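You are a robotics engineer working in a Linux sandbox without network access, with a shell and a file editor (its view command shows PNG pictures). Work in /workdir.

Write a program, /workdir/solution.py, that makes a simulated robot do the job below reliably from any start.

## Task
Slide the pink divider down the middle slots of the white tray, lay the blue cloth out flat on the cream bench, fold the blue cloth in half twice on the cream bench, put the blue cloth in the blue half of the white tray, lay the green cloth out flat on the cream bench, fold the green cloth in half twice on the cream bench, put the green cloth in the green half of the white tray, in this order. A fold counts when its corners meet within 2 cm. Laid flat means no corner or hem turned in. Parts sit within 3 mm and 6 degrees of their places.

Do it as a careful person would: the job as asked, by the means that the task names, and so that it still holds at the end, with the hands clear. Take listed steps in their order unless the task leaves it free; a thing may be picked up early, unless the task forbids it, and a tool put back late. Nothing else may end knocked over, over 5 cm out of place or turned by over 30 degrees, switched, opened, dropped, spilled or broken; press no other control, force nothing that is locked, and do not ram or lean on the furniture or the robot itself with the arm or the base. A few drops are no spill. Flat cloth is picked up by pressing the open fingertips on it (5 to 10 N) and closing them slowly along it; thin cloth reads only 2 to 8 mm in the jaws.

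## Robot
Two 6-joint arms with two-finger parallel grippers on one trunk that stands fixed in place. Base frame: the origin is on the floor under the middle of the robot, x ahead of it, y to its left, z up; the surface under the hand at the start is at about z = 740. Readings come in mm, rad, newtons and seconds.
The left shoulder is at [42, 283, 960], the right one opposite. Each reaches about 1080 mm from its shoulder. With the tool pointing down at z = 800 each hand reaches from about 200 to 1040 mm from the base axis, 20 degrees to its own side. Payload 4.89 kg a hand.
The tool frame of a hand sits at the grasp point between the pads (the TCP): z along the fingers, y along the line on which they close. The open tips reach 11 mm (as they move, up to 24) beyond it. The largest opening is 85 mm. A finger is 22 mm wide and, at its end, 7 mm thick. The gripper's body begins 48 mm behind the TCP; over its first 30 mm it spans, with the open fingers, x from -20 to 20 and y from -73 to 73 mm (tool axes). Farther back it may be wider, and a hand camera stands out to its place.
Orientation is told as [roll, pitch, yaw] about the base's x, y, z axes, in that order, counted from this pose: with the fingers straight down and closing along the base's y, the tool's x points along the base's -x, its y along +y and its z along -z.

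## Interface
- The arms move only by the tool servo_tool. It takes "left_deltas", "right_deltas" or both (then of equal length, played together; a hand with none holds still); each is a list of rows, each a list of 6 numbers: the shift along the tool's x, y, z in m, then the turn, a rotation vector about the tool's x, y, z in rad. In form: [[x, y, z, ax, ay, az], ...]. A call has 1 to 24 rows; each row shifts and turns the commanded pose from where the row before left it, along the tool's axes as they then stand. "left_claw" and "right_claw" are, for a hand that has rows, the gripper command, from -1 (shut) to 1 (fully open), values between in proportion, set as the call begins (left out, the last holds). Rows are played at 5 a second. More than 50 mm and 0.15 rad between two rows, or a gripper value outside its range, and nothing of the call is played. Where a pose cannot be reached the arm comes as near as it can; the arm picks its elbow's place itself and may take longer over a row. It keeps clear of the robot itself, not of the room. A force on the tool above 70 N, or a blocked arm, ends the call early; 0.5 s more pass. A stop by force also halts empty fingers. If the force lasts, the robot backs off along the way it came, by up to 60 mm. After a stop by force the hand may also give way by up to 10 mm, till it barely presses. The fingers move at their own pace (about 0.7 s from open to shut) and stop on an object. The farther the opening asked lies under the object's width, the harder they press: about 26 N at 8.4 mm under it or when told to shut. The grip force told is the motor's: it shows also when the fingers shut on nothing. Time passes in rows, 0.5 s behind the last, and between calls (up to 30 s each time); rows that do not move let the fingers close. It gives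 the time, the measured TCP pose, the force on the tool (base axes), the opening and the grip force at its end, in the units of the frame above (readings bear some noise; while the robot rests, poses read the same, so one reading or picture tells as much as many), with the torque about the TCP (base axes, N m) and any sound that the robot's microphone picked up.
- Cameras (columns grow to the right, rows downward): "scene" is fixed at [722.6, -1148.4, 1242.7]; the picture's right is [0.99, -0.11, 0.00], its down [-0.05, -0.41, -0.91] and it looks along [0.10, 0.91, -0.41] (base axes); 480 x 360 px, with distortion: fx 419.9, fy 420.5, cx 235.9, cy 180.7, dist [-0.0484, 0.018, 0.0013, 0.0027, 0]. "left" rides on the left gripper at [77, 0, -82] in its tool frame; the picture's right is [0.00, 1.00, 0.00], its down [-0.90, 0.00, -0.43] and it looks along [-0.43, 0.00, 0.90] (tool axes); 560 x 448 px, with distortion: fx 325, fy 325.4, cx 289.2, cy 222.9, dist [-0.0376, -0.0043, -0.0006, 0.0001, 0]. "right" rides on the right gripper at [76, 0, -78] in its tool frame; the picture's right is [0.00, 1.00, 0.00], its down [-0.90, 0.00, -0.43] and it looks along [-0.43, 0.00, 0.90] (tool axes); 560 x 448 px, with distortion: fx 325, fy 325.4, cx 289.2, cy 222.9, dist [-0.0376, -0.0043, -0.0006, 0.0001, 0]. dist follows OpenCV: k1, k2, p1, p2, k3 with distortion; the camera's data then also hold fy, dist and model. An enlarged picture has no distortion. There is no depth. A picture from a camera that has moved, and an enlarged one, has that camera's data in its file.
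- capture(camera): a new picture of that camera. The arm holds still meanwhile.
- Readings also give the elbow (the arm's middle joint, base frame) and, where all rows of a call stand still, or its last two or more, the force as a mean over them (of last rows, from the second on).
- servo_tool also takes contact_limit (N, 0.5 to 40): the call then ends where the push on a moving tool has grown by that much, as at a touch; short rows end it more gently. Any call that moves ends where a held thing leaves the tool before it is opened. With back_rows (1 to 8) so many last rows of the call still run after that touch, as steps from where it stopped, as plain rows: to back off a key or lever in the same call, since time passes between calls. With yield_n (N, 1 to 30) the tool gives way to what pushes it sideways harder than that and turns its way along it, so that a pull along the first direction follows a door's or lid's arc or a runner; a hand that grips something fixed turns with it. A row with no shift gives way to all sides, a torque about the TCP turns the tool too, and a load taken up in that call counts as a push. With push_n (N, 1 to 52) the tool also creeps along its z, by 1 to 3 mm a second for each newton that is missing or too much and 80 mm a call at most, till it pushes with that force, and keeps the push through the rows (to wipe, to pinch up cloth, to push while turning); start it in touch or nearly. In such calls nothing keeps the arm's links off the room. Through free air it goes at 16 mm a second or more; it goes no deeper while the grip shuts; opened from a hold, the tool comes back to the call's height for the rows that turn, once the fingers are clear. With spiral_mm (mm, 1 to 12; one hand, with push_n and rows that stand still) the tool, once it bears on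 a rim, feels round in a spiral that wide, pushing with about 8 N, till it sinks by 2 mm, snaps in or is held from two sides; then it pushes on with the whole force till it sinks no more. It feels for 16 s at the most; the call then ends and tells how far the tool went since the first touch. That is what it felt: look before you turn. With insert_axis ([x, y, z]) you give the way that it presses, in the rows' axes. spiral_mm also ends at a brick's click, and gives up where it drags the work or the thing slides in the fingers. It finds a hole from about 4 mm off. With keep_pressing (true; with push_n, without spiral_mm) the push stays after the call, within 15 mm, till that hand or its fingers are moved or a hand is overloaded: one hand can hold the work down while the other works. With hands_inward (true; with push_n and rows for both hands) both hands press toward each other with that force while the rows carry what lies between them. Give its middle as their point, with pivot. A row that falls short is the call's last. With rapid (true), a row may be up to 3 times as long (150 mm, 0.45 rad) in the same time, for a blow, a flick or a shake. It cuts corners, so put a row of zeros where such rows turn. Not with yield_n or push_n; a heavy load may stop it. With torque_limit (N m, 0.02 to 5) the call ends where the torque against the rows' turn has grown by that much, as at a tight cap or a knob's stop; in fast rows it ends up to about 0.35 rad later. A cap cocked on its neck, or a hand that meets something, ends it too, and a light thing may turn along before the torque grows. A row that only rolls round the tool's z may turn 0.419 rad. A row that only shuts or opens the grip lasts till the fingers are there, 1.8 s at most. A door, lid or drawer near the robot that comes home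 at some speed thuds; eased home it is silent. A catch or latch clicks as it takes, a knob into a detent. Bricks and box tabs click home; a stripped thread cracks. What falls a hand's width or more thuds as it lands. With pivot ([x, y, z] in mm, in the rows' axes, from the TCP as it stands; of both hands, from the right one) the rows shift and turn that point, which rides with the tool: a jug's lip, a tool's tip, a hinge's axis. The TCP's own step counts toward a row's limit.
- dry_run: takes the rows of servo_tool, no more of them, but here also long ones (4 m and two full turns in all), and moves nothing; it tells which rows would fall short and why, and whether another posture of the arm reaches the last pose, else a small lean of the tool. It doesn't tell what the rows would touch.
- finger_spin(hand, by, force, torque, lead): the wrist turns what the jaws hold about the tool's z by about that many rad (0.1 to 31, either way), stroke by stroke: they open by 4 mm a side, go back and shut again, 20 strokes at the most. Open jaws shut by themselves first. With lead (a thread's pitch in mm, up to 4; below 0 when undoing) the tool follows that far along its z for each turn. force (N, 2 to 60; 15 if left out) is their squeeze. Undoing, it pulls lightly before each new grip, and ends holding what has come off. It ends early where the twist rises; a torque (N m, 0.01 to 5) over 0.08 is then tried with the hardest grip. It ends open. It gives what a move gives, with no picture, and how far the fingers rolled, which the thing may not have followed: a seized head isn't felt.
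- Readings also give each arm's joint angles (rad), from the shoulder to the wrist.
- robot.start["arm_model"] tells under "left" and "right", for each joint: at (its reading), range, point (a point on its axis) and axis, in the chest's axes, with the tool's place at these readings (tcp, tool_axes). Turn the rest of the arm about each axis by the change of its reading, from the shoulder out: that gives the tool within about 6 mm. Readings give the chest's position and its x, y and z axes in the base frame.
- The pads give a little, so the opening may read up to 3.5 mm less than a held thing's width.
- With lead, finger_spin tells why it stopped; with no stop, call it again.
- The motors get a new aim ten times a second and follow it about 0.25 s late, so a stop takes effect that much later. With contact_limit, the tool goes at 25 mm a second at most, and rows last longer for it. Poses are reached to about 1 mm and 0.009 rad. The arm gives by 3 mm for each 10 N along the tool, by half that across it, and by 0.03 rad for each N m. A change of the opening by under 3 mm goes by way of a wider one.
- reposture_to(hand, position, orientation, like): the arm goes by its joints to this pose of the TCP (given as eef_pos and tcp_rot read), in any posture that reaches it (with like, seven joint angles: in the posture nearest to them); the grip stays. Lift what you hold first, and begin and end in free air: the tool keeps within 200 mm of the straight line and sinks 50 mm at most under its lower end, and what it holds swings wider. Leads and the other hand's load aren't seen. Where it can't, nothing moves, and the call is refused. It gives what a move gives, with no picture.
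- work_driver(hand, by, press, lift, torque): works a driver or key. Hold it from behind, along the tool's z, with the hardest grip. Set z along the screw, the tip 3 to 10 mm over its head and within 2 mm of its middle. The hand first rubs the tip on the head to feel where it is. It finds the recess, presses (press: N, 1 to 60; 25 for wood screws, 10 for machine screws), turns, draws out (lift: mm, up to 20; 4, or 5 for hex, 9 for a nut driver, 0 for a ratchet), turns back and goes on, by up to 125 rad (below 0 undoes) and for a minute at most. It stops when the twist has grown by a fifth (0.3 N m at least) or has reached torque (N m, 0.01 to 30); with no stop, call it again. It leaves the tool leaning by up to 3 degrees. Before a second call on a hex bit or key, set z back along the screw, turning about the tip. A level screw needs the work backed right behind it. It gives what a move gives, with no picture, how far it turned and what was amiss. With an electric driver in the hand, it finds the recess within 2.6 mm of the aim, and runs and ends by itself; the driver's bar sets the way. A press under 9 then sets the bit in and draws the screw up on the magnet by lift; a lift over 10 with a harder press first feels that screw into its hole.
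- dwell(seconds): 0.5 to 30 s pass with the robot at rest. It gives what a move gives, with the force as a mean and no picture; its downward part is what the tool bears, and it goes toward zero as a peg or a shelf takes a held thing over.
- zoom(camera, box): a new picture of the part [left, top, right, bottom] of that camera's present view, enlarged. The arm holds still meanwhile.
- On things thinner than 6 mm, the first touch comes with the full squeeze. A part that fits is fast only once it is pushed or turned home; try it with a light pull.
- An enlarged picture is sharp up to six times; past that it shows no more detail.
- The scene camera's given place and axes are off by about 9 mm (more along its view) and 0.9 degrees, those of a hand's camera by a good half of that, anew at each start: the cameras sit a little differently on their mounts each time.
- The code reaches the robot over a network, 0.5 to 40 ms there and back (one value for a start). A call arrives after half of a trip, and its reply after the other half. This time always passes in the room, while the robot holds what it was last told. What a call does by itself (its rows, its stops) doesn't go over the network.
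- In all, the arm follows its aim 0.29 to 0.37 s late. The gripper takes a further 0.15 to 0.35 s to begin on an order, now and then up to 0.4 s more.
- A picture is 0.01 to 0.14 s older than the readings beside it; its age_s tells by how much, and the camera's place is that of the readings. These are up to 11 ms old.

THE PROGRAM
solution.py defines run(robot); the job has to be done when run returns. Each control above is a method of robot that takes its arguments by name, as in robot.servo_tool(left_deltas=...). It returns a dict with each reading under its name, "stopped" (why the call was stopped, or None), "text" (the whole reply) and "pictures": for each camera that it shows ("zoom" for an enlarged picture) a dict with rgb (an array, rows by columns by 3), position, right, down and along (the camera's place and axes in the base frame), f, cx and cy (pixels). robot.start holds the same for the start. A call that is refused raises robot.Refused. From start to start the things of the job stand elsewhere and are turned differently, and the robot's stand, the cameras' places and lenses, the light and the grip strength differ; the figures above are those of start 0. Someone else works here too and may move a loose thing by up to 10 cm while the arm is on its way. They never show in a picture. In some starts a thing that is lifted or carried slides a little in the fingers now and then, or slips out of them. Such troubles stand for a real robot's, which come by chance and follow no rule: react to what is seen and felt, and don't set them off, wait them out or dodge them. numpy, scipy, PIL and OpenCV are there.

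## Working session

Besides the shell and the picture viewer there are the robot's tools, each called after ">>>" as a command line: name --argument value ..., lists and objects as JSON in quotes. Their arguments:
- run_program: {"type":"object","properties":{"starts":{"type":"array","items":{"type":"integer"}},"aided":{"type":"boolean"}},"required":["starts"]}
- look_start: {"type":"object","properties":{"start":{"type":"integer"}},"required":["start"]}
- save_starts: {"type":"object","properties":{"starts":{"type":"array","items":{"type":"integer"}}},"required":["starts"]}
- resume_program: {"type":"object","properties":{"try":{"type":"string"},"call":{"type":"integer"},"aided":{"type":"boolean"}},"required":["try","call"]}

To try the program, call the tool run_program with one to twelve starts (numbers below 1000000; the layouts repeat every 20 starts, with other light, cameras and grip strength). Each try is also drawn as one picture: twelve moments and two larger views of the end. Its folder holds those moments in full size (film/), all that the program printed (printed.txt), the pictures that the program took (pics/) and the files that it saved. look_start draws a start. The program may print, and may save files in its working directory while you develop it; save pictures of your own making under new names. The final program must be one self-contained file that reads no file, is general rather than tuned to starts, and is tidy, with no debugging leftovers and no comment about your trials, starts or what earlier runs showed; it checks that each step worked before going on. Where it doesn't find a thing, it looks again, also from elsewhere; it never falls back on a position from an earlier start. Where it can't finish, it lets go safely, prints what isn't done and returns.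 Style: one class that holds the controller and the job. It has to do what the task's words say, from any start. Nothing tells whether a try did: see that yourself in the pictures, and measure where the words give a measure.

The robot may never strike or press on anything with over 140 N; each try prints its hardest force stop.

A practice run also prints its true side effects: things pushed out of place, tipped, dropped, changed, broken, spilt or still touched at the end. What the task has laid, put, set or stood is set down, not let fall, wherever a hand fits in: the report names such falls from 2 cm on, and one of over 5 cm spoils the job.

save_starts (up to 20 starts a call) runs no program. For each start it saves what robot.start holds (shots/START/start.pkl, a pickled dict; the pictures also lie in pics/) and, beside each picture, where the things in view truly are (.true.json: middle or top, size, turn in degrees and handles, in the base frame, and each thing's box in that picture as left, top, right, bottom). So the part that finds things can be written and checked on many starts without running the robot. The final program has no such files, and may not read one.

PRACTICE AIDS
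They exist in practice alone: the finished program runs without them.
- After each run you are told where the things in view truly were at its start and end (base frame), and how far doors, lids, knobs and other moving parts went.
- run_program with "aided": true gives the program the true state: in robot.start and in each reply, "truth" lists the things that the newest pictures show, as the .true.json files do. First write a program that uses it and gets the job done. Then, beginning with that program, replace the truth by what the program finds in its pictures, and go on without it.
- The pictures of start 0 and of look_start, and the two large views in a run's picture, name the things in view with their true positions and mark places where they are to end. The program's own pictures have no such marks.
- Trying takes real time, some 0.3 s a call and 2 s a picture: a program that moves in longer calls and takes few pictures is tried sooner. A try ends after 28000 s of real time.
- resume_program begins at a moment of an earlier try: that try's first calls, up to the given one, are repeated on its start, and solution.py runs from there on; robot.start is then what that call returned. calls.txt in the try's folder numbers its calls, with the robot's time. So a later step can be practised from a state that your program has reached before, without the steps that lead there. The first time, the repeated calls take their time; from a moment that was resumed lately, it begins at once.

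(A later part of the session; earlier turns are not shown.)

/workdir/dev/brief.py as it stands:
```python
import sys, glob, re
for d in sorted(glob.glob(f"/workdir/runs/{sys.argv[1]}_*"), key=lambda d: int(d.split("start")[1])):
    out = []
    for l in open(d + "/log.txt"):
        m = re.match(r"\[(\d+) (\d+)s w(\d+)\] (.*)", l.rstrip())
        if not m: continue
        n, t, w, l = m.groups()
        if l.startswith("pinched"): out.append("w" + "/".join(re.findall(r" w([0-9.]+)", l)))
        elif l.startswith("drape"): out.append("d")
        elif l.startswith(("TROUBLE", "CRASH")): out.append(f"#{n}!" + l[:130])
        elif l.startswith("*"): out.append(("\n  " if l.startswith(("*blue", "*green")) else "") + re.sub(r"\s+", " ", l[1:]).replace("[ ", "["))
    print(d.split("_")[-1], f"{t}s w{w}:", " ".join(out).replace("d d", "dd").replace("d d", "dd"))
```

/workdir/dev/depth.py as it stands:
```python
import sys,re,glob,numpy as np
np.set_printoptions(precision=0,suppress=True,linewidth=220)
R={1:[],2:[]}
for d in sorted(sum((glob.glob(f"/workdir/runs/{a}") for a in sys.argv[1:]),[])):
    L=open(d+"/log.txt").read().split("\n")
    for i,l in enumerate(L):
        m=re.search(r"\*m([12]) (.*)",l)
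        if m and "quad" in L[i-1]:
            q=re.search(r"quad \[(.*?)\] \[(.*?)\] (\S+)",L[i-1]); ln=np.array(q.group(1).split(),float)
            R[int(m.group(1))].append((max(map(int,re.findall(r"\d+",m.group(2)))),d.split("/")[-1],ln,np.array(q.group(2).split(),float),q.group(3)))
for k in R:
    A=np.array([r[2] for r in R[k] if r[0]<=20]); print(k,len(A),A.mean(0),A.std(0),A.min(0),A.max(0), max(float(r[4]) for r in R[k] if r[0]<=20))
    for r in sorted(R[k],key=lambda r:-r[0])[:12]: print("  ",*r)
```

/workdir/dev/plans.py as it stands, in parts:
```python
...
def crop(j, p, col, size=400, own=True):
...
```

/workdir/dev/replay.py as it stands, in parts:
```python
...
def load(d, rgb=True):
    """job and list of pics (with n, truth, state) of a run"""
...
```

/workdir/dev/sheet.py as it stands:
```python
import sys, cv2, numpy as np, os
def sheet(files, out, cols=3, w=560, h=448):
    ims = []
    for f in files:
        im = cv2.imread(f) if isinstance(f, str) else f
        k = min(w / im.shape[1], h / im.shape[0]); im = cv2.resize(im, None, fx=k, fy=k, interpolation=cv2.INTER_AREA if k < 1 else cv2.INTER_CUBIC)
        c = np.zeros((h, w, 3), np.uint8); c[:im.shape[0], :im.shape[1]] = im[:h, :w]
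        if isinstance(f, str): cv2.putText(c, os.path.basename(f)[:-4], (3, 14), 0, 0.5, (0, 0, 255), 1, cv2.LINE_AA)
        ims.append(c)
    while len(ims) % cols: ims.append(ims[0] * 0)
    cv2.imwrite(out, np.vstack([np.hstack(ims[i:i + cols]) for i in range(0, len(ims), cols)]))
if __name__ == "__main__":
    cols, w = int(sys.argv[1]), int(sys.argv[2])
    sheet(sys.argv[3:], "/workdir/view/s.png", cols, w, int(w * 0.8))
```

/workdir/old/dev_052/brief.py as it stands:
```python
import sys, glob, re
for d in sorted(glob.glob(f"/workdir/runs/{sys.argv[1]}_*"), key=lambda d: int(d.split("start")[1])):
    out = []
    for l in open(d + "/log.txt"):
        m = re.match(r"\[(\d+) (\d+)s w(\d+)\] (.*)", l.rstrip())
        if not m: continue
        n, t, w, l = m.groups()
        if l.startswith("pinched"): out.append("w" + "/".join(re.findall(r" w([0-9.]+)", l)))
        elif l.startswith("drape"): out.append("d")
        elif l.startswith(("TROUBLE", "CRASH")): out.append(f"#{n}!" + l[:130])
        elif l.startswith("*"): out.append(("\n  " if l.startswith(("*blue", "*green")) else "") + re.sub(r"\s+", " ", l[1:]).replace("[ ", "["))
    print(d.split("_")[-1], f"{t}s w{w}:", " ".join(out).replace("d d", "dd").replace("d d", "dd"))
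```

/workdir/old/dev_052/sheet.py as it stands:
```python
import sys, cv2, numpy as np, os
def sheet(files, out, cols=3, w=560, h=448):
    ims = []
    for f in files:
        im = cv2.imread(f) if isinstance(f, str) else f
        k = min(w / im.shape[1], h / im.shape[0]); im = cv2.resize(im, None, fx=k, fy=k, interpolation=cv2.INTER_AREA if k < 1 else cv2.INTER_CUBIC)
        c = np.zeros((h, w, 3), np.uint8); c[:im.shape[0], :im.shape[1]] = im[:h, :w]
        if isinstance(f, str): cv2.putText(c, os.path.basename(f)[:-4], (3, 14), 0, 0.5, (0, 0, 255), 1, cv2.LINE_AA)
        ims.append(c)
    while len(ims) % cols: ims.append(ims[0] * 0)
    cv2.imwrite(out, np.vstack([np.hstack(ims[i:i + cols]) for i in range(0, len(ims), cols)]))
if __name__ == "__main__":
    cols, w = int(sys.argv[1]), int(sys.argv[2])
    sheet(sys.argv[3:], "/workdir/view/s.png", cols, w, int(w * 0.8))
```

>>> run_program --starts '[212,213,214,215,216,217,218,219,220,221,222,223]' --aided true

```text
start 212: the program ran to its end; ended at 568 s after 353 calls; force stops 0; side effects: none; picture: runs/053_start212/film.png
truly, at the start (base frame, mm): pink divider middle [897.0, -122.0, 769.0], turned -71.0 degrees; blue cloth middle [591.0, 192.0, 758.0], its own corners [[541.0, 290.0, 742.0], [538.0, 196.0, 741.0], [584.0, 94.0, 741.0], [669.0, 233.0, 742.0]], 31% lying open; cream bench top [768.0, -76.0, 740.0], turned -90.0 degrees; blue half of the white tray top [582.0, -386.0, 743.0], turned -90.0 degrees; green cloth middle [808.0, 245.0, 755.0], its own corners [[793.0, 214.0, 745.0], [809.0, 119.0, 741.0], [855.0, 172.0, 741.0], [855.0, 357.0, 741.0]], 37% lying open; green half of the white tray top [774.0, -386.0, 743.0], turned -90.0 degrees; white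 cloth tray middle [678.0, -386.0, 758.0], turned -90.0 degrees; wooden stand middle [897.0, -122.0, 749.0], turned -71.0 degrees
truly, at the end (base frame, mm): pink divider middle [678.0, -385.0, 769.0], turned -90.0 degrees; blue cloth middle [576.0, -381.0, 747.0], its own corners [[512.0, -312.0, 746.0], [513.0, -321.0, 749.0], [515.0, -313.0, 747.0], [518.0, -311.0, 746.0]], 26% lying open; cream bench top [768.0, -76.0, 740.0], turned -90.0 degrees; blue half of the white tray top [582.0, -385.0, 743.0], turned -90.0 degrees; green cloth middle [770.0, -381.0, 747.0], its own corners [[709.0, -312.0, 752.0], [712.0, -317.0, 746.0], [709.0, -317.0, 745.0], [710.0, -316.0, 752.0]], 26% lying open; green half of the white tray top [774.0, -385.0, 743.0], turned -90.0 degrees; white cloth tray middle [678.0, -385.0, 758.0], turned -90.0 degrees; orange club t-shirt middle [671.0, 648.0, 785.0], its own corners (two of the hem, then the upper outer ends) [[630.0, 577.0, 742.0], [656.0, 616.0, 741.0], [789.0, 590.0, 745.0], [702.0, 583.0, 744.0]], the middle of its top edge [697.0, 646.0, 841.0], 14% lying open

start 213: the program ran to its end; ended at 688 s after 440 calls; force stops 0; side effects: none; picture: runs/053_start213/film.png
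truly, at the start (base frame, mm): pink divider middle [865.0, -55.0, 769.0], turned -103.0 degrees; blue cloth middle [591.0, 192.0, 758.0], its own corners [[541.0, 290.0, 742.0], [538.0, 196.0, 741.0], [584.0, 94.0, 741.0], [669.0, 233.0, 742.0]], 31% lying open; cream bench top [768.0, -76.0, 740.0], turned -90.0 degrees; blue half of the white tray top [582.0, -386.0, 743.0], turned -90.0 degrees; green cloth middle [808.0, 245.0, 755.0], its own corners [[793.0, 214.0, 745.0], [809.0, 119.0, 741.0], [855.0, 172.0, 741.0], [855.0, 357.0, 741.0]], 37% lying open; green half of the white tray top [774.0, -386.0, 743.0], turned -90.0 degrees; white cloth tray middle [678.0, -386.0, 758.0], turned -90.0 degrees; wooden stand middle [865.0, -55.0, 749.0], turned -103.0 degrees
truly, at the end (base frame, mm): pink divider middle [678.0, -387.0, 769.0], turned -90.0 degrees; blue cloth middle [577.0, -383.0, 747.0], its own corners [[511.0, -316.0, 750.0], [513.0, -316.0, 748.0], [514.0, -317.0, 745.0], [512.0, -328.0, 749.0]], 27% lying open; cream bench top [768.0, -76.0, 740.0], turned -90.0 degrees; blue half of the white tray top [582.0, -387.0, 743.0], turned -90.0 degrees; green cloth middle [772.0, -383.0, 747.0], its own corners [[710.0, -314.0, 745.0], [708.0, -316.0, 745.0], [707.0, -322.0, 751.0], [713.0, -316.0, 746.0]], 27% lying open; green half of the white tray top [774.0, -387.0, 743.0], turned -90.0 degrees; white cloth tray middle [678.0, -387.0, 758.0], turned -90.0 degrees; orange club t-shirt middle [671.0, 648.0, 785.0], its own corners (two of the hem, then the upper outer ends) [[630.0, 577.0, 742.0], [656.0, 616.0, 741.0], [789.0, 590.0, 745.0], [702.0, 583.0, 744.0]], the middle of its top edge [697.0, 646.0, 841.0], 14% lying open

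start 214: the program ran to its end; ended at 550 s after 354 calls; force stops 0; side effects: none; picture: runs/053_start214/film.png
truly, at the start (base frame, mm): pink divider middle [899.0, -42.0, 769.0], turned -65.0 degrees; blue cloth middle [591.0, 192.0, 758.0], its own corners [[541.0, 289.0, 742.0], [538.0, 195.0, 741.0], [585.0, 93.0, 741.0], [669.0, 233.0, 742.0]], 31% lying open; cream bench top [768.0, -76.0, 740.0], turned -90.0 degrees; blue half of the white tray top [582.0, -386.0, 743.0], turned -90.0 degrees; green cloth middle [808.0, 244.0, 755.0], its own corners [[793.0, 214.0, 745.0], [809.0, 119.0, 741.0], [855.0, 172.0, 741.0], [855.0, 356.0, 741.0]], 37% lying open; green half of the white tray top [774.0, -386.0, 743.0], turned -90.0 degrees; white cloth tray middle [678.0, -386.0, 758.0], turned -90.0 degrees; wooden stand middle [899.0, -42.0, 749.0], turned -65.0 degrees
truly, at the end (base frame, mm): pink divider middle [678.0, -385.0, 769.0], turned -90.0 degrees; blue cloth middle [578.0, -383.0, 747.0], its own corners [[512.0, -318.0, 748.0], [512.0, -318.0, 747.0], [513.0, -319.0, 745.0], [514.0, -324.0, 749.0]], 26% lying open; cream bench top [768.0, -76.0, 740.0], turned -90.0 degrees; blue half of the white tray top [582.0, -386.0, 743.0], turned -90.0 degrees; green cloth middle [768.0, -381.0, 748.0], its own corners [[709.0, -311.0, 746.0], [710.0, -313.0, 745.0], [706.0, -317.0, 748.0], [711.0, -317.0, 747.0]], 26% lying open; green half of the white tray top [774.0, -385.0, 743.0], turned -90.0 degrees; white cloth tray middle [678.0, -386.0, 758.0], turned -90.0 degrees; orange club t-shirt middle [671.0, 648.0, 785.0], its own corners (two of the hem, then the upper outer ends) [[630.0, 577.0, 742.0], [657.0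, 615.0, 741.0], [790.0, 589.0, 745.0], [702.0, 582.0, 744.0]], the middle of its top edge [697.0, 645.0, 841.0], 14% lying open

start 215: the program ran to its end; ended at 554 s after 353 calls; force stops 0; side effects: none; picture: runs/053_start215/film.png
truly, at the start (base frame, mm): pink divider middle [904.0, -150.0, 769.0], turned -108.0 degrees; blue cloth middle [591.0, 192.0, 758.0], its own corners [[541.0, 289.0, 742.0], [538.0, 195.0, 741.0], [585.0, 93.0, 741.0], [669.0, 233.0, 742.0]], 31% lying open; cream bench top [768.0, -76.0, 740.0], turned -90.0 degrees; blue half of the white tray top [582.0, -386.0, 743.0], turned -90.0 degrees; green cloth middle [808.0, 244.0, 755.0], its own corners [[793.0, 214.0, 745.0], [809.0, 119.0, 741.0], [855.0, 172.0, 741.0], [855.0, 356.0, 741.0]], 37% lying open; green half of the white tray top [774.0, -386.0, 743.0], turned -90.0 degrees; white cloth tray middle [678.0, -386.0, 758.0], turned -90.0 degrees
truly, at the end (base frame, mm): pink divider middle [679.0, -386.0, 769.0], turned -90.0 degrees; blue cloth middle [578.0, -382.0, 751.0], its own corners [[525.0, -308.0, 750.0], [521.0, -317.0, 749.0], [535.0, -305.0, 745.0], [519.0, -319.0, 749.0]], 24% lying open; cream bench top [768.0, -76.0, 740.0], turned -90.0 degrees; blue half of the white tray top [582.0, -385.0, 743.0], turned -90.0 degrees; green cloth middle [770.0, -386.0, 746.0], its own corners [[706.0, -321.0, 745.0], [712.0, -324.0, 745.0], [706.0, -324.0, 753.0], [709.0, -320.0, 746.0]], 27% lying open; green half of the white tray top [774.0, -385.0, 743.0], turned -90.0 degrees; white cloth tray middle [678.0, -385.0, 758.0], turned -90.0 degrees; orange club t-shirt middle [671.0, 648.0, 785.0], its own corners (two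 of the hem, then the upper outer ends) [[630.0, 577.0, 742.0], [657.0, 615.0, 741.0], [790.0, 589.0, 745.0], [702.0, 582.0, 744.0]], the middle of its top edge [697.0, 645.0, 841.0], 14% lying open

start 216: the program ran to its end; ended at 593 s after 375 calls; force stops 0; side effects: none; picture: runs/053_start216/film.png
truly, at the start (base frame, mm): pink divider middle [868.0, -57.0, 769.0], turned -105.0 degrees; blue cloth middle [591.0, 192.0, 758.0], its own corners [[541.0, 289.0, 742.0], [538.0, 195.0, 741.0], [585.0, 93.0, 741.0], [669.0, 233.0, 742.0]], 31% lying open; cream bench top [768.0, -76.0, 740.0], turned -90.0 degrees; blue half of the white tray top [582.0, -386.0, 743.0], turned -90.0 degrees; green cloth middle [808.0, 244.0, 755.0], its own corners [[793.0, 214.0, 745.0], [809.0, 119.0, 741.0], [855.0, 172.0, 741.0], [855.0, 356.0, 741.0]], 37% lying open; green half of the white tray top [774.0, -386.0, 743.0], turned -90.0 degrees; white cloth tray middle [678.0, -386.0, 758.0], turned -90.0 degrees; orange club t-shirt middle [671.0, 648.0, 785.0], its own corners (two of the hem, then the upper outer ends) [[630.0, 577.0, 742.0], [657.0, 615.0, 741.0], [790.0, 589.0, 745.0], [702.0, 582.0, 744.0]], the middle of its top edge [697.0, 645.0, 841.0], 14% lying open; wooden stand middle [868.0, -57.0, 749.0], turned -105.0 degrees
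truly, at the end (base frame, mm): pink divider middle [677.0, -385.0, 769.0], turned -90.0 degrees; blue cloth middle [577.0, -383.0, 747.0], its own corners [[512.0, -316.0, 747.0], [515.0, -317.0, 746.0], [514.0, -317.0, 745.0], [513.0, -321.0, 748.0]], 25% lying open; cream bench top [768.0, -76.0, 740.0], turned -90.0 degrees; blue half of the white tray top [582.0, -385.0, 743.0], turned -90.0 degrees; green cloth middle [771.0, -384.0, 748.0], its own corners [[708.0, -317.0, 747.0], [708.0, -321.0, 746.0], [707.0, -318.0, 745.0], [708.0, -326.0, 748.0]], 26% lying open; green half of the white tray top [774.0, -385.0, 743.0], turned -90.0 degrees; white cloth tray middle [678.0, -385.0, 758.0], turned -90.0 degrees; orange club t-shirt middle [671.0, 648.0, 785.0], its own corners (two of the hem, then the upper outer ends) [[630.0, 577.0, 742.0], [657.0, 615.0, 741.0], [790.0, 589.0, 745.0], [702.0, 582.0, 744.0]], the middle of its top edge [697.0, 645.0, 841.0], 14% lying open

start 217: the program ran to its end; ended at 663 s after 440 calls; force stops 0; side effects: none; picture: runs/053_start217/film.png
truly, at the start (base frame, mm): pink divider middle [871.0, -9.0, 769.0], turned -120.0 degrees; blue cloth middle [591.0, 192.0, 758.0], its own corners [[541.0, 289.0, 742.0], [538.0, 195.0, 741.0], [585.0, 93.0, 741.0], [669.0, 233.0, 742.0]], 31% lying open; cream bench top [768.0, -76.0, 740.0], turned -90.0 degrees; blue half of the white tray top [582.0, -386.0, 743.0], turned -90.0 degrees; green cloth middle [808.0, 244.0, 755.0], its own corners [[793.0, 214.0, 745.0], [809.0, 119.0, 741.0], [855.0, 172.0, 741.0], [855.0, 356.0, 741.0]], 37% lying open; green half of the white tray top [774.0, -386.0, 743.0], turned -90.0 degrees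; white cloth tray middle [678.0, -386.0, 758.0], turned -90.0 degrees; wooden stand middle [871.0, -9.0, 749.0], turned -120.0 degrees
truly, at the end (base frame, mm): pink divider middle [678.0, -385.0, 769.0], turned -90.0 degrees; blue cloth middle [579.0, -381.0, 747.0], its own corners [[518.0, -317.0, 745.0], [515.0, -318.0, 751.0], [515.0, -314.0, 747.0], [517.0, -317.0, 746.0]], 27% lying open; cream bench top [768.0, -76.0, 740.0], turned -90.0 degrees; blue half of the white tray top [582.0, -384.0, 743.0], turned -90.0 degrees; green cloth middle [770.0, -383.0, 747.0], its own corners [[711.0, -314.0, 745.0], [710.0, -318.0, 745.0], [703.0, -325.0, 749.0], [708.0, -316.0, 746.0]], 27% lying open; green half of the white tray top [774.0, -384.0, 743.0], turned -90.0 degrees; white cloth tray middle [678.0, -384.0, 758.0], turned -90.0 degrees; orange club t-shirt middle [671.0, 648.0, 785.0], its own corners (two of the hem, then the upper outer ends) [[630.0, 577.0, 742.0], [657.0, 615.0, 741.0], [790.0, 589.0, 745.0], [702.0, 582.0, 744.0]], the middle of its top edge [697.0, 645.0, 841.0], 14% lying open
Starting over: the cloth is not in the fingers.

start 218: the program ran to its end; ended at 546 s after 362 calls; force stops 0; side effects: none; picture: runs/053_start218/film.png
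truly, at the start (base frame, mm): pink divider middle [857.0, 8.0, 769.0], turned -75.0 degrees; blue cloth middle [591.0, 192.0, 758.0], its own corners [[541.0, 289.0, 742.0], [538.0, 195.0, 741.0], [585.0, 93.0, 741.0], [669.0, 233.0, 742.0]], 31% lying open; cream bench top [768.0, -76.0, 740.0], turned -90.0 degrees; blue half of the white tray top [582.0, -386.0, 743.0], turned -90.0 degrees; green cloth middle [808.0, 244.0, 755.0], its own corners [[793.0, 214.0, 745.0], [809.0, 119.0, 741.0], [855.0, 172.0, 741.0], [855.0, 356.0, 741.0]], 37% lying open; green half of the white tray top [774.0, -386.0, 743.0], turned -90.0 degrees; white cloth tray middle [678.0, -386.0, 758.0], turned -90.0 degrees; wooden stand middle [857.0, 8.0, 749.0], turned -75.0 degrees
truly, at the end (base frame, mm): pink divider middle [676.0, -385.0, 769.0], turned -90.0 degrees; blue cloth middle [574.0, -381.0, 747.0], its own corners [[512.0, -314.0, 745.0], [510.0, -320.0, 747.0], [510.0, -312.0, 746.0], [511.0, -316.0, 745.0]], 27% lying open; cream bench top [768.0, -76.0, 740.0], turned -90.0 degrees; blue half of the white tray top [581.0, -385.0, 743.0], turned -90.0 degrees; green cloth middle [764.0, -382.0, 751.0], its own corners [[708.0, -313.0, 750.0], [708.0, -315.0, 746.0], [707.0, -314.0, 745.0], [706.0, -323.0, 749.0]], 25% lying open; green half of the white tray top [773.0, -385.0, 743.0], turned -90.0 degrees; white cloth tray middle [677.0, -385.0, 758.0], turned -90.0 degrees; orange club t-shirt middle [671.0, 648.0, 785.0], its own corners (two of the hem, then the upper outer ends) [[630.0, 577.0, 742.0], [657.0, 615.0, 741.0], [790.0, 589.0, 745.0], [702.0, 582.0, 744.0]], the middle of its top edge [697.0, 645.0, 841.0], 14% lying open

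start 219: the program ran to its end; ended at 541 s after 341 calls; force stops 0; side effects: none; picture: runs/053_start219/film.png
truly, at the start (base frame, mm): pink divider middle [870.0, -97.0, 769.0], turned -83.0 degrees; blue cloth middle [591.0, 192.0, 758.0], its own corners [[541.0, 289.0, 742.0], [538.0, 195.0, 741.0], [585.0, 93.0, 741.0], [669.0, 233.0, 742.0]], 31% lying open; cream bench top [768.0, -76.0, 740.0], turned -90.0 degrees; blue half of the white tray top [582.0, -386.0, 743.0], turned -90.0 degrees; green cloth middle [808.0, 244.0, 755.0], its own corners [[793.0, 214.0, 745.0], [809.0, 119.0, 741.0], [855.0, 172.0, 741.0], [855.0, 356.0, 741.0]], 37% lying open; green half of the white tray top [774.0, -386.0, 743.0], turned -90.0 degrees; white cloth tray middle [678.0, -386.0, 758.0], turned -90.0 degrees
truly, at the end (base frame, mm): pink divider middle [677.0, -384.0, 769.0], turned -90.0 degrees; blue cloth middle [574.0, -377.0, 748.0], its own corners [[508.0, -313.0, 747.0], [511.0, -309.0, 745.0], [515.0, -314.0, 745.0], [513.0, -317.0, 745.0]], 26% lying open; cream bench top [768.0, -76.0, 740.0], turned -90.0 degrees; blue half of the white tray top [582.0, -384.0, 743.0], turned -90.0 degrees; green cloth middle [768.0, -380.0, 747.0], its own corners [[704.0, -316.0, 747.0], [707.0, -315.0, 747.0], [704.0, -313.0, 746.0], [709.0, -318.0, 745.0]], 26% lying open; green half of the white tray top [774.0, -384.0, 743.0], turned -90.0 degrees; white cloth tray middle [678.0, -384.0, 758.0], turned -90.0 degrees; orange club t-shirt middle [671.0, 648.0, 785.0], its own corners (two of the hem, then the upper outer ends) [[630.0, 577.0, 742.0], [657.0, 615.0, 741.0], [790.0, 589.0, 745.0], [702.0, 582.0, 744.0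]], the middle of its top edge [697.0, 645.0, 841.0], 14% lying open

start 220: the program ran to its end; ended at 547 s after 352 calls; force stops 0; side effects: none; picture: runs/053_start220/film.png
truly, at the start (base frame, mm): pink divider middle [882.0, -98.0, 769.0], turned -117.0 degrees; blue cloth middle [591.0, 192.0, 758.0], its own corners [[541.0, 289.0, 742.0], [538.0, 195.0, 741.0], [585.0, 93.0, 741.0], [669.0, 233.0, 742.0]], 31% lying open; cream bench top [768.0, -76.0, 740.0], turned -90.0 degrees; blue half of the white tray top [582.0, -386.0, 743.0], turned -90.0 degrees; green cloth middle [808.0, 244.0, 755.0], its own corners [[793.0, 214.0, 745.0], [809.0, 119.0, 741.0], [855.0, 172.0, 741.0], [855.0, 356.0, 741.0]], 37% lying open; green half of the white tray top [774.0, -386.0, 743.0], turned -90.0 degrees; white cloth tray middle [678.0, -386.0, 758.0], turned -90.0 degrees; orange club t-shirt middle [671.0, 648.0, 785.0], its own corners (two of the hem, then the upper outer ends) [[630.0, 577.0, 742.0], [657.0, 615.0, 741.0], [790.0, 589.0, 745.0], [702.0, 582.0, 744.0]], the middle of its top edge [697.0, 645.0, 841.0], 14% lying open
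truly, at the end (base frame, mm): pink divider middle [677.0, -384.0, 769.0], turned -90.0 degrees; blue cloth middle [575.0, -383.0, 747.0], its own corners [[515.0, -313.0, 745.0], [514.0, -318.0, 745.0], [510.0, -320.0, 747.0], [515.0, -317.0, 747.0]], 28% lying open; cream bench top [768.0, -76.0, 740.0], turned -90.0 degrees; blue half of the white tray top [582.0, -385.0, 743.0], turned -90.0 degrees; green cloth middle [769.0, -381.0, 747.0], its own corners [[707.0, -311.0, 748.0], [707.0, -316.0, 745.0], [708.0, -314.0, 745.0], [707.0, -319.0, 748.0]], 26% lying open; green half of the white tray top [774.0, -385.0, 743.0], turned -90.0 degrees; white cloth tray middle [678.0, -385.0, 758.0], turned -90.0 degrees; orange club t-shirt middle [671.0, 648.0, 785.0], its own corners (two of the hem, then the upper outer ends) [[630.0, 577.0, 742.0], [657.0, 615.0, 741.0], [790.0, 589.0, 745.0], [702.0, 582.0, 744.0]], the middle of its top edge [697.0, 645.0, 841.0], 14% lying open

start 221: the program ran to its end; ended at 645 s after 435 calls; force stops 0; side effects: none; picture: runs/053_start221/film.png
truly, at the start (base frame, mm): pink divider middle [885.0, -176.0, 769.0], turned -54.0 degrees; blue cloth middle [591.0, 192.0, 758.0], its own corners [[541.0, 289.0, 742.0], [538.0, 195.0, 741.0], [585.0, 93.0, 741.0], [669.0, 233.0, 742.0]], 31% lying open; cream bench top [768.0, -76.0, 740.0], turned -90.0 degrees; blue half of the white tray top [582.0, -386.0, 743.0], turned -90.0 degrees; green cloth middle [808.0, 244.0, 755.0], its own corners [[793.0, 214.0, 745.0], [809.0, 119.0, 741.0], [855.0, 172.0, 741.0], [855.0, 356.0, 741.0]], 37% lying open; green half of the white tray top [774.0, -386.0, 743.0], turned -90.0 degrees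; white cloth tray middle [678.0, -386.0, 758.0], turned -90.0 degrees; wooden stand middle [885.0, -176.0, 749.0], turned -54.0 degrees
truly, at the end (base frame, mm): pink divider middle [678.0, -385.0, 769.0], turned -90.0 degrees; blue cloth middle [576.0, -381.0, 747.0], its own corners [[511.0, -316.0, 747.0], [515.0, -311.0, 746.0], [518.0, -310.0, 746.0], [513.0, -321.0, 745.0]], 26% lying open; cream bench top [768.0, -76.0, 740.0], turned -90.0 degrees; blue half of the white tray top [582.0, -385.0, 743.0], turned -90.0 degrees; green cloth middle [770.0, -388.0, 747.0], its own corners [[706.0, -321.0, 747.0], [708.0, -326.0, 745.0], [705.0, -327.0, 745.0], [708.0, -328.0, 748.0]], 27% lying open; green half of the white tray top [774.0, -386.0, 743.0], turned -90.0 degrees; white cloth tray middle [678.0, -386.0, 758.0], turned -90.0 degrees; orange club t-shirt middle [671.0, 648.0, 785.0], its own corners (two of the hem, then the upper outer ends) [[630.0, 577.0, 742.0], [657.0, 615.0, 741.0], [790.0, 589.0, 745.0], [702.0, 582.0, 744.0]], the middle of its top edge [697.0, 645.0, 841.0], 14% lying open

start 222: the program ran to its end; ended at 872 s after 589 calls; force stops 0; side effects: none; picture: runs/053_start222/film.png
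truly, at the start (base frame, mm): pink divider middle [886.0, -69.0, 769.0], turned -53.0 degrees; blue cloth middle [591.0, 192.0, 758.0], its own corners [[541.0, 289.0, 742.0], [538.0, 195.0, 741.0], [585.0, 93.0, 741.0], [669.0, 233.0, 742.0]], 31% lying open; cream bench top [768.0, -76.0, 740.0], turned -90.0 degrees; blue half of the white tray top [582.0, -386.0, 743.0], turned -90.0 degrees; green cloth middle [808.0, 244.0, 755.0], its own corners [[793.0, 214.0, 745.0], [809.0, 119.0, 741.0], [855.0, 172.0, 741.0], [855.0, 356.0, 741.0]], 37% lying open; green half of the white tray top [774.0, -386.0, 743.0], turned -90.0 degrees; white cloth tray middle [678.0, -386.0, 758.0], turned -90.0 degrees
truly, at the end (base frame, mm): pink divider middle [678.0, -385.0, 769.0], turned -90.0 degrees; blue cloth middle [577.0, -382.0, 749.0], its own corners [[519.0, -316.0, 749.0], [511.0, -319.0, 750.0], [512.0, -317.0, 745.0], [516.0, -322.0, 749.0]], 26% lying open; cream bench top [768.0, -76.0, 740.0], turned -90.0 degrees; blue half of the white tray top [582.0, -386.0, 743.0], turned -90.0 degrees; green cloth middle [770.0, -386.0, 747.0], its own corners [[708.0, -326.0, 745.0], [707.0, -319.0, 747.0], [708.0, -318.0, 747.0], [708.0, -322.0, 750.0]], 27% lying open; green half of the white tray top [774.0, -386.0, 743.0], turned -90.0 degrees; white cloth tray middle [678.0, -386.0, 758.0], turned -90.0 degrees; orange club t-shirt middle [671.0, 648.0, 785.0], its own corners (two of the hem, then the upper outer ends) [[630.0, 577.0, 742.0], [657.0, 615.0, 741.0], [790.0, 589.0, 745.0], [702.0, 582.0, 744.0]], the middle of its top edge [697.0, 645.0, 841.0], 14% lying open

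start 223: the program ran to its end; ended at 565 s after 353 calls; force stops 0; side effects: none; picture: runs/053_start223/film.png
truly, at the start (base frame, mm): pink divider middle [910.0, -86.0, 769.0], turned -82.0 degrees; blue cloth middle [591.0, 192.0, 758.0], its own corners [[541.0, 290.0, 742.0], [538.0, 196.0, 741.0], [584.0, 94.0, 741.0], [669.0, 233.0, 742.0]], 31% lying open; cream bench top [768.0, -76.0, 740.0], turned -90.0 degrees; blue half of the white tray top [582.0, -386.0, 743.0], turned -90.0 degrees; green cloth middle [808.0, 245.0, 755.0], its own corners [[793.0, 214.0, 745.0], [809.0, 119.0, 741.0], [855.0, 172.0, 741.0], [855.0, 357.0, 741.0]], 37% lying open; green half of the white tray top [774.0, -386.0, 743.0], turned -90.0 degrees; white cloth tray middle [678.0, -386.0, 758.0], turned -90.0 degrees; orange club t-shirt middle [671.0, 648.0, 785.0], its own corners (two of the hem, then the upper outer ends) [[630.0, 577.0, 742.0], [656.0, 616.0, 741.0], [789.0, 590.0, 745.0], [702.0, 583.0, 744.0]], the middle of its top edge [697.0, 646.0, 841.0], 14% lying open
truly, at the end (base frame, mm): pink divider middle [678.0, -384.0, 769.0], turned -90.0 degrees; blue cloth middle [577.0, -382.0, 749.0], its own corners [[513.0, -317.0, 756.0], [515.0, -320.0, 753.0], [520.0, -314.0, 748.0], [514.0, -323.0, 755.0]], 27% lying open; cream bench top [768.0, -76.0, 740.0], turned -90.0 degrees; blue half of the white tray top [582.0, -385.0, 743.0], turned -90.0 degrees; green cloth middle [769.0, -384.0, 746.0], its own corners [[705.0, -319.0, 745.0], [708.0, -323.0, 745.0], [703.0, -322.0, 749.0], [707.0, -319.0, 746.0]], 28% lying open; green half of the white tray top [774.0, -384.0, 743.0], turned -90.0 degrees;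 white cloth tray middle [678.0, -384.0, 758.0], turned -90.0 degrees; orange club t-shirt middle [671.0, 648.0, 785.0], its own corners (two of the hem, then the upper outer ends) [[630.0, 577.0, 742.0], [656.0, 616.0, 741.0], [789.0, 590.0, 745.0], [702.0, 583.0, 744.0]], the middle of its top edge [697.0, 646.0, 841.0], 14% lying open
```

```bash
cd /workdir/dev; python3 brief.py 053; python3 layers.py '053_*' v | tail -31 | grep -E "^215|^218|^[a-z]"; python3 depth.py '053_*' | grep -v "^  "; python3 trays.py '053_*' 8 240
```

```text
start212 565s w1238: take 
  blue ddd open 1.0 w1.5/1.5 m1 [6 3] w1.9/2.0 m2 10 w3.2 m2 12 seen 1.0 0 True 
  green ddd open 1.0 w1.5/1.7 m1 [6 7] w1.9/2.0 m2 11 w3.2 m2 9 seen 1.0 0 True
start213 684s w1374: take take take take take take take 
  blue dddd open 1.0 w1.7/1.5 m1 [6 18] w2.0/1.5 m2 10 w3.4 m2 12 seen 1.0 0 True 
  green dd open 1.0 w1.8/1.7 m1 [2 5] w2.4/1.7 m2 8 w3.1 m2 10 seen 1.0 0 True
start214 547s w1236: take 
  blue dddd open 0.98 w1.5/1.9 m1 [4 10] w1.8/2.1 m2 6 w3.0 m2 7 seen 1.0 0 True 
  green dd open 0.98 w1.4/1.6 m1 [2 6] w2.0/2.1 m2 6 w3.2 m2 7 seen 1.0 0 True
start215 552s w1160: take 
  blue dddd open 0.99 w1.6/1.9 m1 [5 18] w1.7/2.2 m2 12 w3.2 m2 22 seen 1.0 0 True 
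  green dd open 1.0 w1.6/1.6 m1 [6 4] w1.7/2.1 m2 8 w3.2 m2 10 seen 1.0 0 True
start216 590s w1233: take 
  blue dddd open 1.0 w1.5/1.7 m1 [5 22] w2.0/2.1 m2 4 w3.1 m2 5 seen 1.0 0 True 
  green ddd open 1.0 w1.7/1.6 m1 [4 7] w1.8/1.9 m2 10 w3.4 m2 9 seen 1.0 0 True
start217 660s w1346: take 
  blue dddd open 0.99 w1.5/0.0 #164!TROUBLE the cloth is not in the fingers carry:923 < fold:1141 < put_away:1212 m2 379 seen 0.0 0 False 
  blue dd open 1.0 w1.5/1.9 m1 [2 2] w2.1/1.9 m2 6 w3.1 m2 7 seen 1.0 0 True 
  green dd open 0.98 w1.8/1.5 m1 [1 1] w2.1/2.2 m2 8 w3.2 m2 14 seen 1.0 0 True
start218 542s w1209: take 
  blue ddd open 1.0 w1.7/1.5 m1 [6 4] w2.1/2.2 m2 8 w3.1 m2 8 seen 1.0 0 True 
  green ddd open 1.0 w1.7/1.6 m1 [4 6] w2.0/2.0 m2 9 w3.2 m2 10 seen 1.0 0 True
start219 537s w1172: take 
  blue dd open 1.0 w1.8/1.7 m1 [2 5] w1.8/2.0 m2 12 w3.2 m2 8 seen 1.0 0 True 
  green ddd open 1.0 w1.7/1.6 m1 [6 5] w2.2/1.8 m2 8 w3.1 m2 7 seen 1.0 0 True
start220 544s w1162: take 
  blue ddd open 1.0 w1.8/1.8 m1 [2 4] w1.9/2.1 m2 3 w3.3 m2 9 seen 1.0 0 True 
  green ddd open 0.99 w1.5/1.7 m1 [4 5] w2.1/2.2 m2 10 w3.3 m2 8 seen 1.0 0 True
start221 642s w1298: take take 
  blue dd open 1.0 w1.5/1.4 m1 [5 14] w1.9/1.9 m2 13 w3.3 m2 12 seen 1.0 0 True 
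  green ddddddd open 0.99 w1.6/1.8 m1 [5 5] w2.0/1.9 m2 9 w3.1 m2 7 seen 1.0 0 True
start222 869s w1719: take 
  blue dddd open 0.98 w1.5/1.8 m1 [4 17] w2.0/2.0 m2 13 w2.9 m2 9 seen 1.0 0 True 
  green ddddd shake shake dddddd open 1.0 w1.5/1.7 m1 [5 3] w2.2/1.9 m2 8 w3.1 m2 8 seen 1.0 0 True
start223 562s w1226: take 
  blue dddd open 0.99 w1.8/1.5 m1 [4 28] w2.0/2.1 m2 8 w3.4 m2 13 seen 1.0 0 True 
  green dd open 0.99 w1.6/1.7 m1 [5 8] w1.9/2.1 m2 10 w3.1 m2 6 seen 1.0 0 True
215 [ 0 10  1  1 -3  2] [-2  4 -2  0 -3  0] [-12  -3 -14  14  10  16] [-12  -3 -14  14  10  16]
215 [2 5 6 6 1 2] [2 2 0 6 1 2] [3 4 0 6 3 6] [3 4 0 6 3 6]
218 [-4  4 -4  0  1 -1] [-4  1 -6  0  0 -2] [-2  2 -6  1  2  2] [-2  2 -6  1  2  2]
218 [-3  3 -6 -3 -3 -3] [ -4   0 -10  -4  -4  -5] [-1  1 -9 -1 -1  1] [-1  1 -9 -1 -1  1]
fold1 (x,out)x2  [  -1.5   -2.5    1.2   -0.2    0.  -135.9] [3.4 5.8 2.5 3.6 0.  2.8]
fold2 pre        [ 0.8  4.7  0.5 -0.8 -1.6 -1.3] [4.  3.3 5.2 3.  2.9 2.8]
fold2            [ 0.8  4.7  0.5 -0.8 -1.6 -1.3] [4.  3.3 5.2 3.  2.9 2.8]
edge             [-0.9  0.8 -4.6 -1.  -1.6 -1.5] [4.4 3.7 5.6 2.9 2.9 3.3]
held             [2.8 7.4 4.1 1.1 1.1 2.4] [4.  3.9 5.1 3.1 3.1 3.1]
tray pre         [ 0.9  2.2 -3.7  0.6  0.7  2.5] [4.4 3.4 5.  4.  3.4 4. ]
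tray             [ 0.9  2.2 -3.7  0.6  0.7  2.5] [4.4 3.4 5.  4.  3.4 4. ]
1 22 [278. 271. 134. 134.] [2. 3. 1. 1.] [273. 266. 131. 132.] [282. 276. 136. 136.] 7.9
2 24 [140. 137. 137. 135.] [1. 2. 3. 2.] [137. 134. 128. 127.] [143. 141. 140. 138.] 5.4
```

View /workdir/view/s.png

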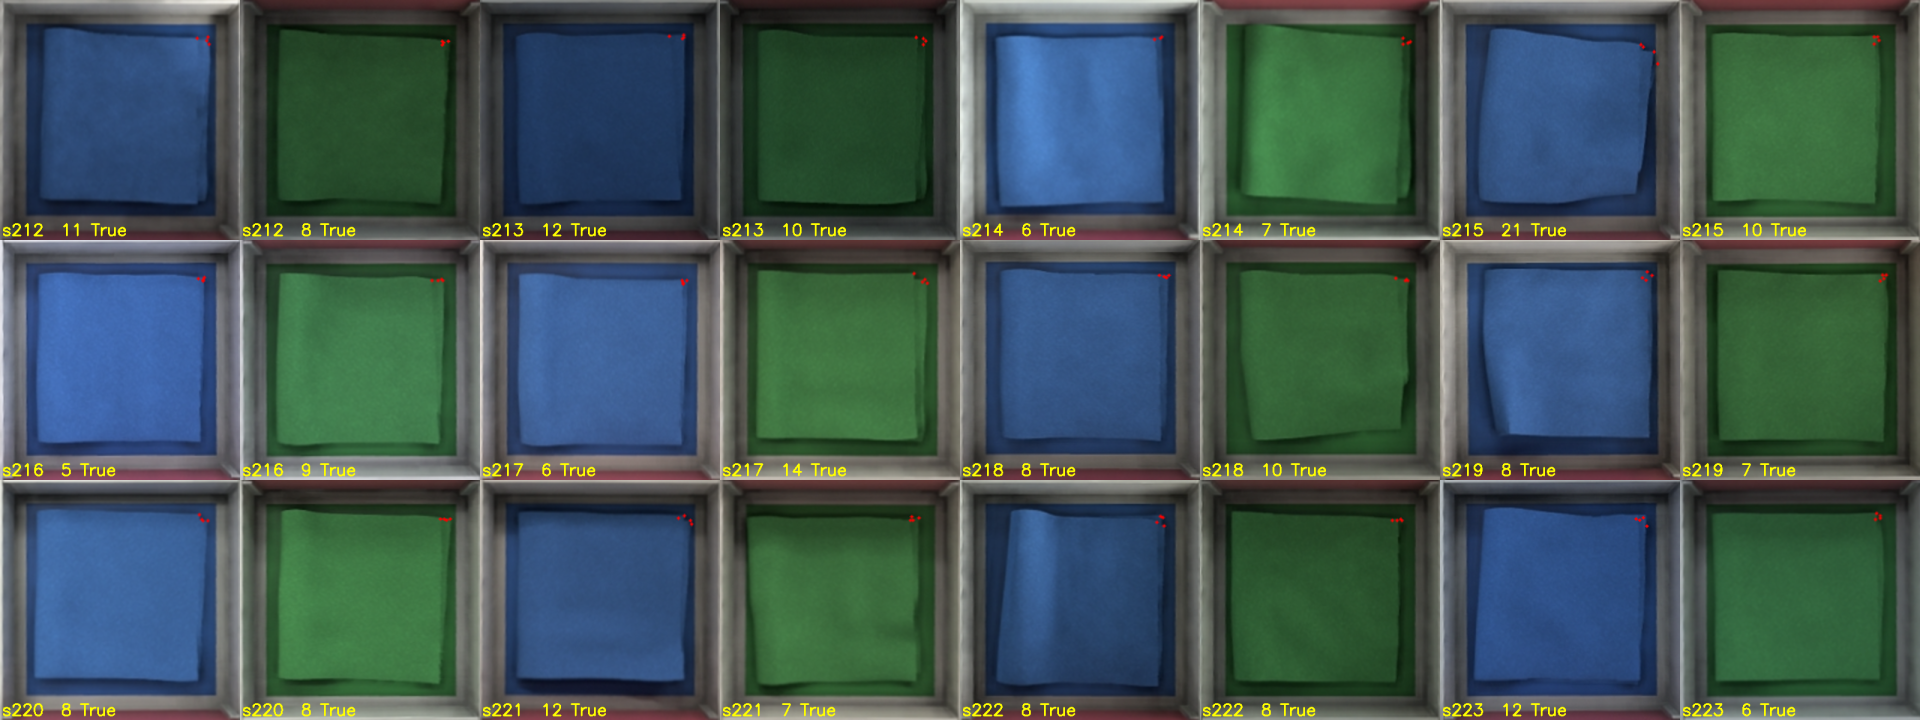

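```bash
cd /workdir/dev; for s in 223 216 217 215; do echo == $s; awk '/\*m1|TROUBLE/{print; exit} /TRUE/{print}' ../runs/053_start$s/log.txt | cut -c1-125; done; cat > seq.py <<'E'
import sys, glob, re; sys.path.insert(0, '/workdir/dev')
from replay import *
from sheet import sheet
from plans import crop
ims=[]
for r in sys.argv[2:]:
    d="/workdir/runs/"+r; j,pics=load(d); P={p["n"]:p for p in pics}; row=[]
    for l in open(d+"/log.txt"):
        m=re.match(r"\[(\d+) .*TRUE look",l)
        if m and int(m.group(1)) in P: row.append(crop(j,P[int(m.group(1))],"blue",360))
    n=int(sys.argv[1]); ims+=row[1:n+1]
sheet(ims,"/workdir/view/s.png",n,320,320)
E
python3 seq.py 6 053_start223 053_start216 053_start217 053_start215
```

```text
== 223
[58 96s w149]   TRUE look [[541, 290, 742], [538, 196, 741], [584, 94, 741], [669, 233, 742]] 0.31 796.0 [ 94.1 111.9 162.9 1
[80 127s w217]   TRUE look [[611, 85, 742], [532, -25, 741], [632, -240, 742], [781, -37, 742]] 0.69 766.0 [135.4 237.1 251.8
[102 160s w308]   TRUE look [[738, -166, 741], [744, -13, 741], [507, 47, 741], [482, -143, 741]] 0.72 762.0 [153.1 244.5 191
[123 189s w379]   TRUE look [[498, -207, 743], [733, -169, 743], [772, 66, 741], [499, 61, 741]] 1.0 750.0 [238.1 238.2 273. 
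[145 220s w449]   TRUE look [[495, 66, 742], [499, -201, 741], [775, -204, 741], [766, 68, 741]] 0.99 748.0 [267.  276.  272.
[154 232s w469]   TRUE look [[433, 134, 730], [445, -135, 725], [708, -137, 741], [701, 133, 741]] 0.97 746.0 [269.3 263.5 27
[164 249s w509]   TRUE  [[696, 133, 772], [701, -130, 764], [711, -138, 741], [706, 134, 741]] 0.52 772.0 [263.2  26.3 272.  
[168 256s w522]   TRUE look [[709, 136, 742], [704, -123, 764], [710, -138, 741], [706, 134, 741]] 0.52 764.0 [260.   28.1 27
[168 256s w522] *m1 [ 4 28]
== 216
[58 97s w137]   TRUE look [[541, 289, 742], [538, 195, 741], [585, 93, 741], [669, 233, 742]] 0.31 796.0 [ 94.1 112.3 163.3 1
[80 129s w219]   TRUE look [[619, 95, 743], [550, -28, 742], [636, -241, 741], [782, -34, 741]] 0.72 771.0 [141.  229.7 253.3
[102 162s w314]   TRUE look [[761, -162, 743], [734, -20, 741], [518, 60, 741], [495, -207, 741]] 0.84 758.0 [144.6 230.3 268
[123 192s w379]   TRUE look [[493, -198, 741], [714, -150, 742], [772, 71, 741], [498, 70, 741]] 0.98 751.0 [226.2 228.5 274.
[145 222s w451]   TRUE look [[498, 73, 742], [497, -194, 741], [773, -199, 746], [769, 72, 741]] 1.0 747.0 [267.  276.1 271.1
[154 235s w469]   TRUE look [[436, 136, 732], [441, -136, 728], [707, -137, 746], [704, 132, 741]] 0.98 748.0 [272.1 266.6 26
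[164 252s w507]   TRUE  [[700, 130, 769], [698, -133, 766], [708, -137, 746], [710, 132, 741]] 0.52 769.0 [263.   22.7 269.1 
[168 259s w519]   TRUE look [[714, 131, 741], [700, -130, 765], [708, -138, 746], [709, 133, 741]] 0.52 765.0 [262.5  22.1 27
[168 259s w519] *m1 [ 5 22]
== 217
[58 93s w129]   TRUE look [[541, 289, 742], [538, 195, 741], [585, 93, 741], [669, 233, 742]] 0.31 796.0 [ 94.1 112.3 163.3 1
[82 124s w216]   TRUE look [[518, 6, 741], [443, -138, 739], [686, -261, 741], [778, -24, 742]] 0.77 763.0 [162.4 272.4 254.2
[103 152s w305]   TRUE look [[705, 76, 741], [546, 53, 741], [577, -214, 741], [833, -126, 742]] 0.76 764.0 [160.7 268.8 270.
[125 183s w379]   TRUE look [[780, -105, 742], [776, 70, 741], [500, 76, 741], [517, -182, 741]] 0.83 758.0 [175.  276.1 258.
[147 211s w455]   TRUE look [[512, -207, 745], [777, -191, 741], [768, 82, 741], [496, 60, 741]] 0.99 749.0 [265.5 273.1 272.
[156 223s w473]   TRUE look [[451, -145, 745], [700, -136, 741], [707, 135, 741], [432, 125, 735]] 0.96 759.0 [249.2 271.1 27
[164 234s w494] TROUBLE the cloth is not in the fingers carry:923 < fold:1141 < put_away:1212
== 215
[58 94s w129]   TRUE look [[541, 289, 742], [538, 195, 741], [585, 93, 741], [669, 233, 742]] 0.31 796.0 [ 94.1 112.3 163.3 1
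[80 125s w211]   TRUE look [[619, 86, 743], [533, -27, 742], [633, -243, 743], [785, -40, 742]] 0.7 766.0 [142.  238.  253.6 
[102 157s w292]   TRUE look [[773, -150, 741], [765, 1, 741], [516, 44, 741], [505, -125, 741]] 0.67 761.0 [151.2 252.7 169.4
[123 185s w358]   TRUE look [[520, -214, 742], [757, -186, 741], [771, 66, 741], [500, 51, 741]] 0.96 754.0 [238.7 252.4 271.
[145 215s w424]   TRUE look [[495, 63, 742], [500, -204, 741], [776, -204, 742], [763, 68, 741]] 0.99 748.0 [267.  276.  272.
[154 226s w444]   TRUE look [[434, 135, 734], [446, -132, 725], [709, -137, 742], [703, 134, 741]] 0.97 746.0 [267.4 263.6 27
[164 243s w481]   TRUE  [[695, 137, 767], [709, -125, 776], [719, -137, 741], [703, 134, 741]] 0.51 776.0 [262.5  38.3 271.5 
[168 250s w493]   TRUE look [[702, 139, 741], [719, -125, 755], [719, -137, 742], [703, 134, 741]] 0.51 755.0 [264.9  17.7 27
[168 250s w493] *m1 [ 5 18]
```

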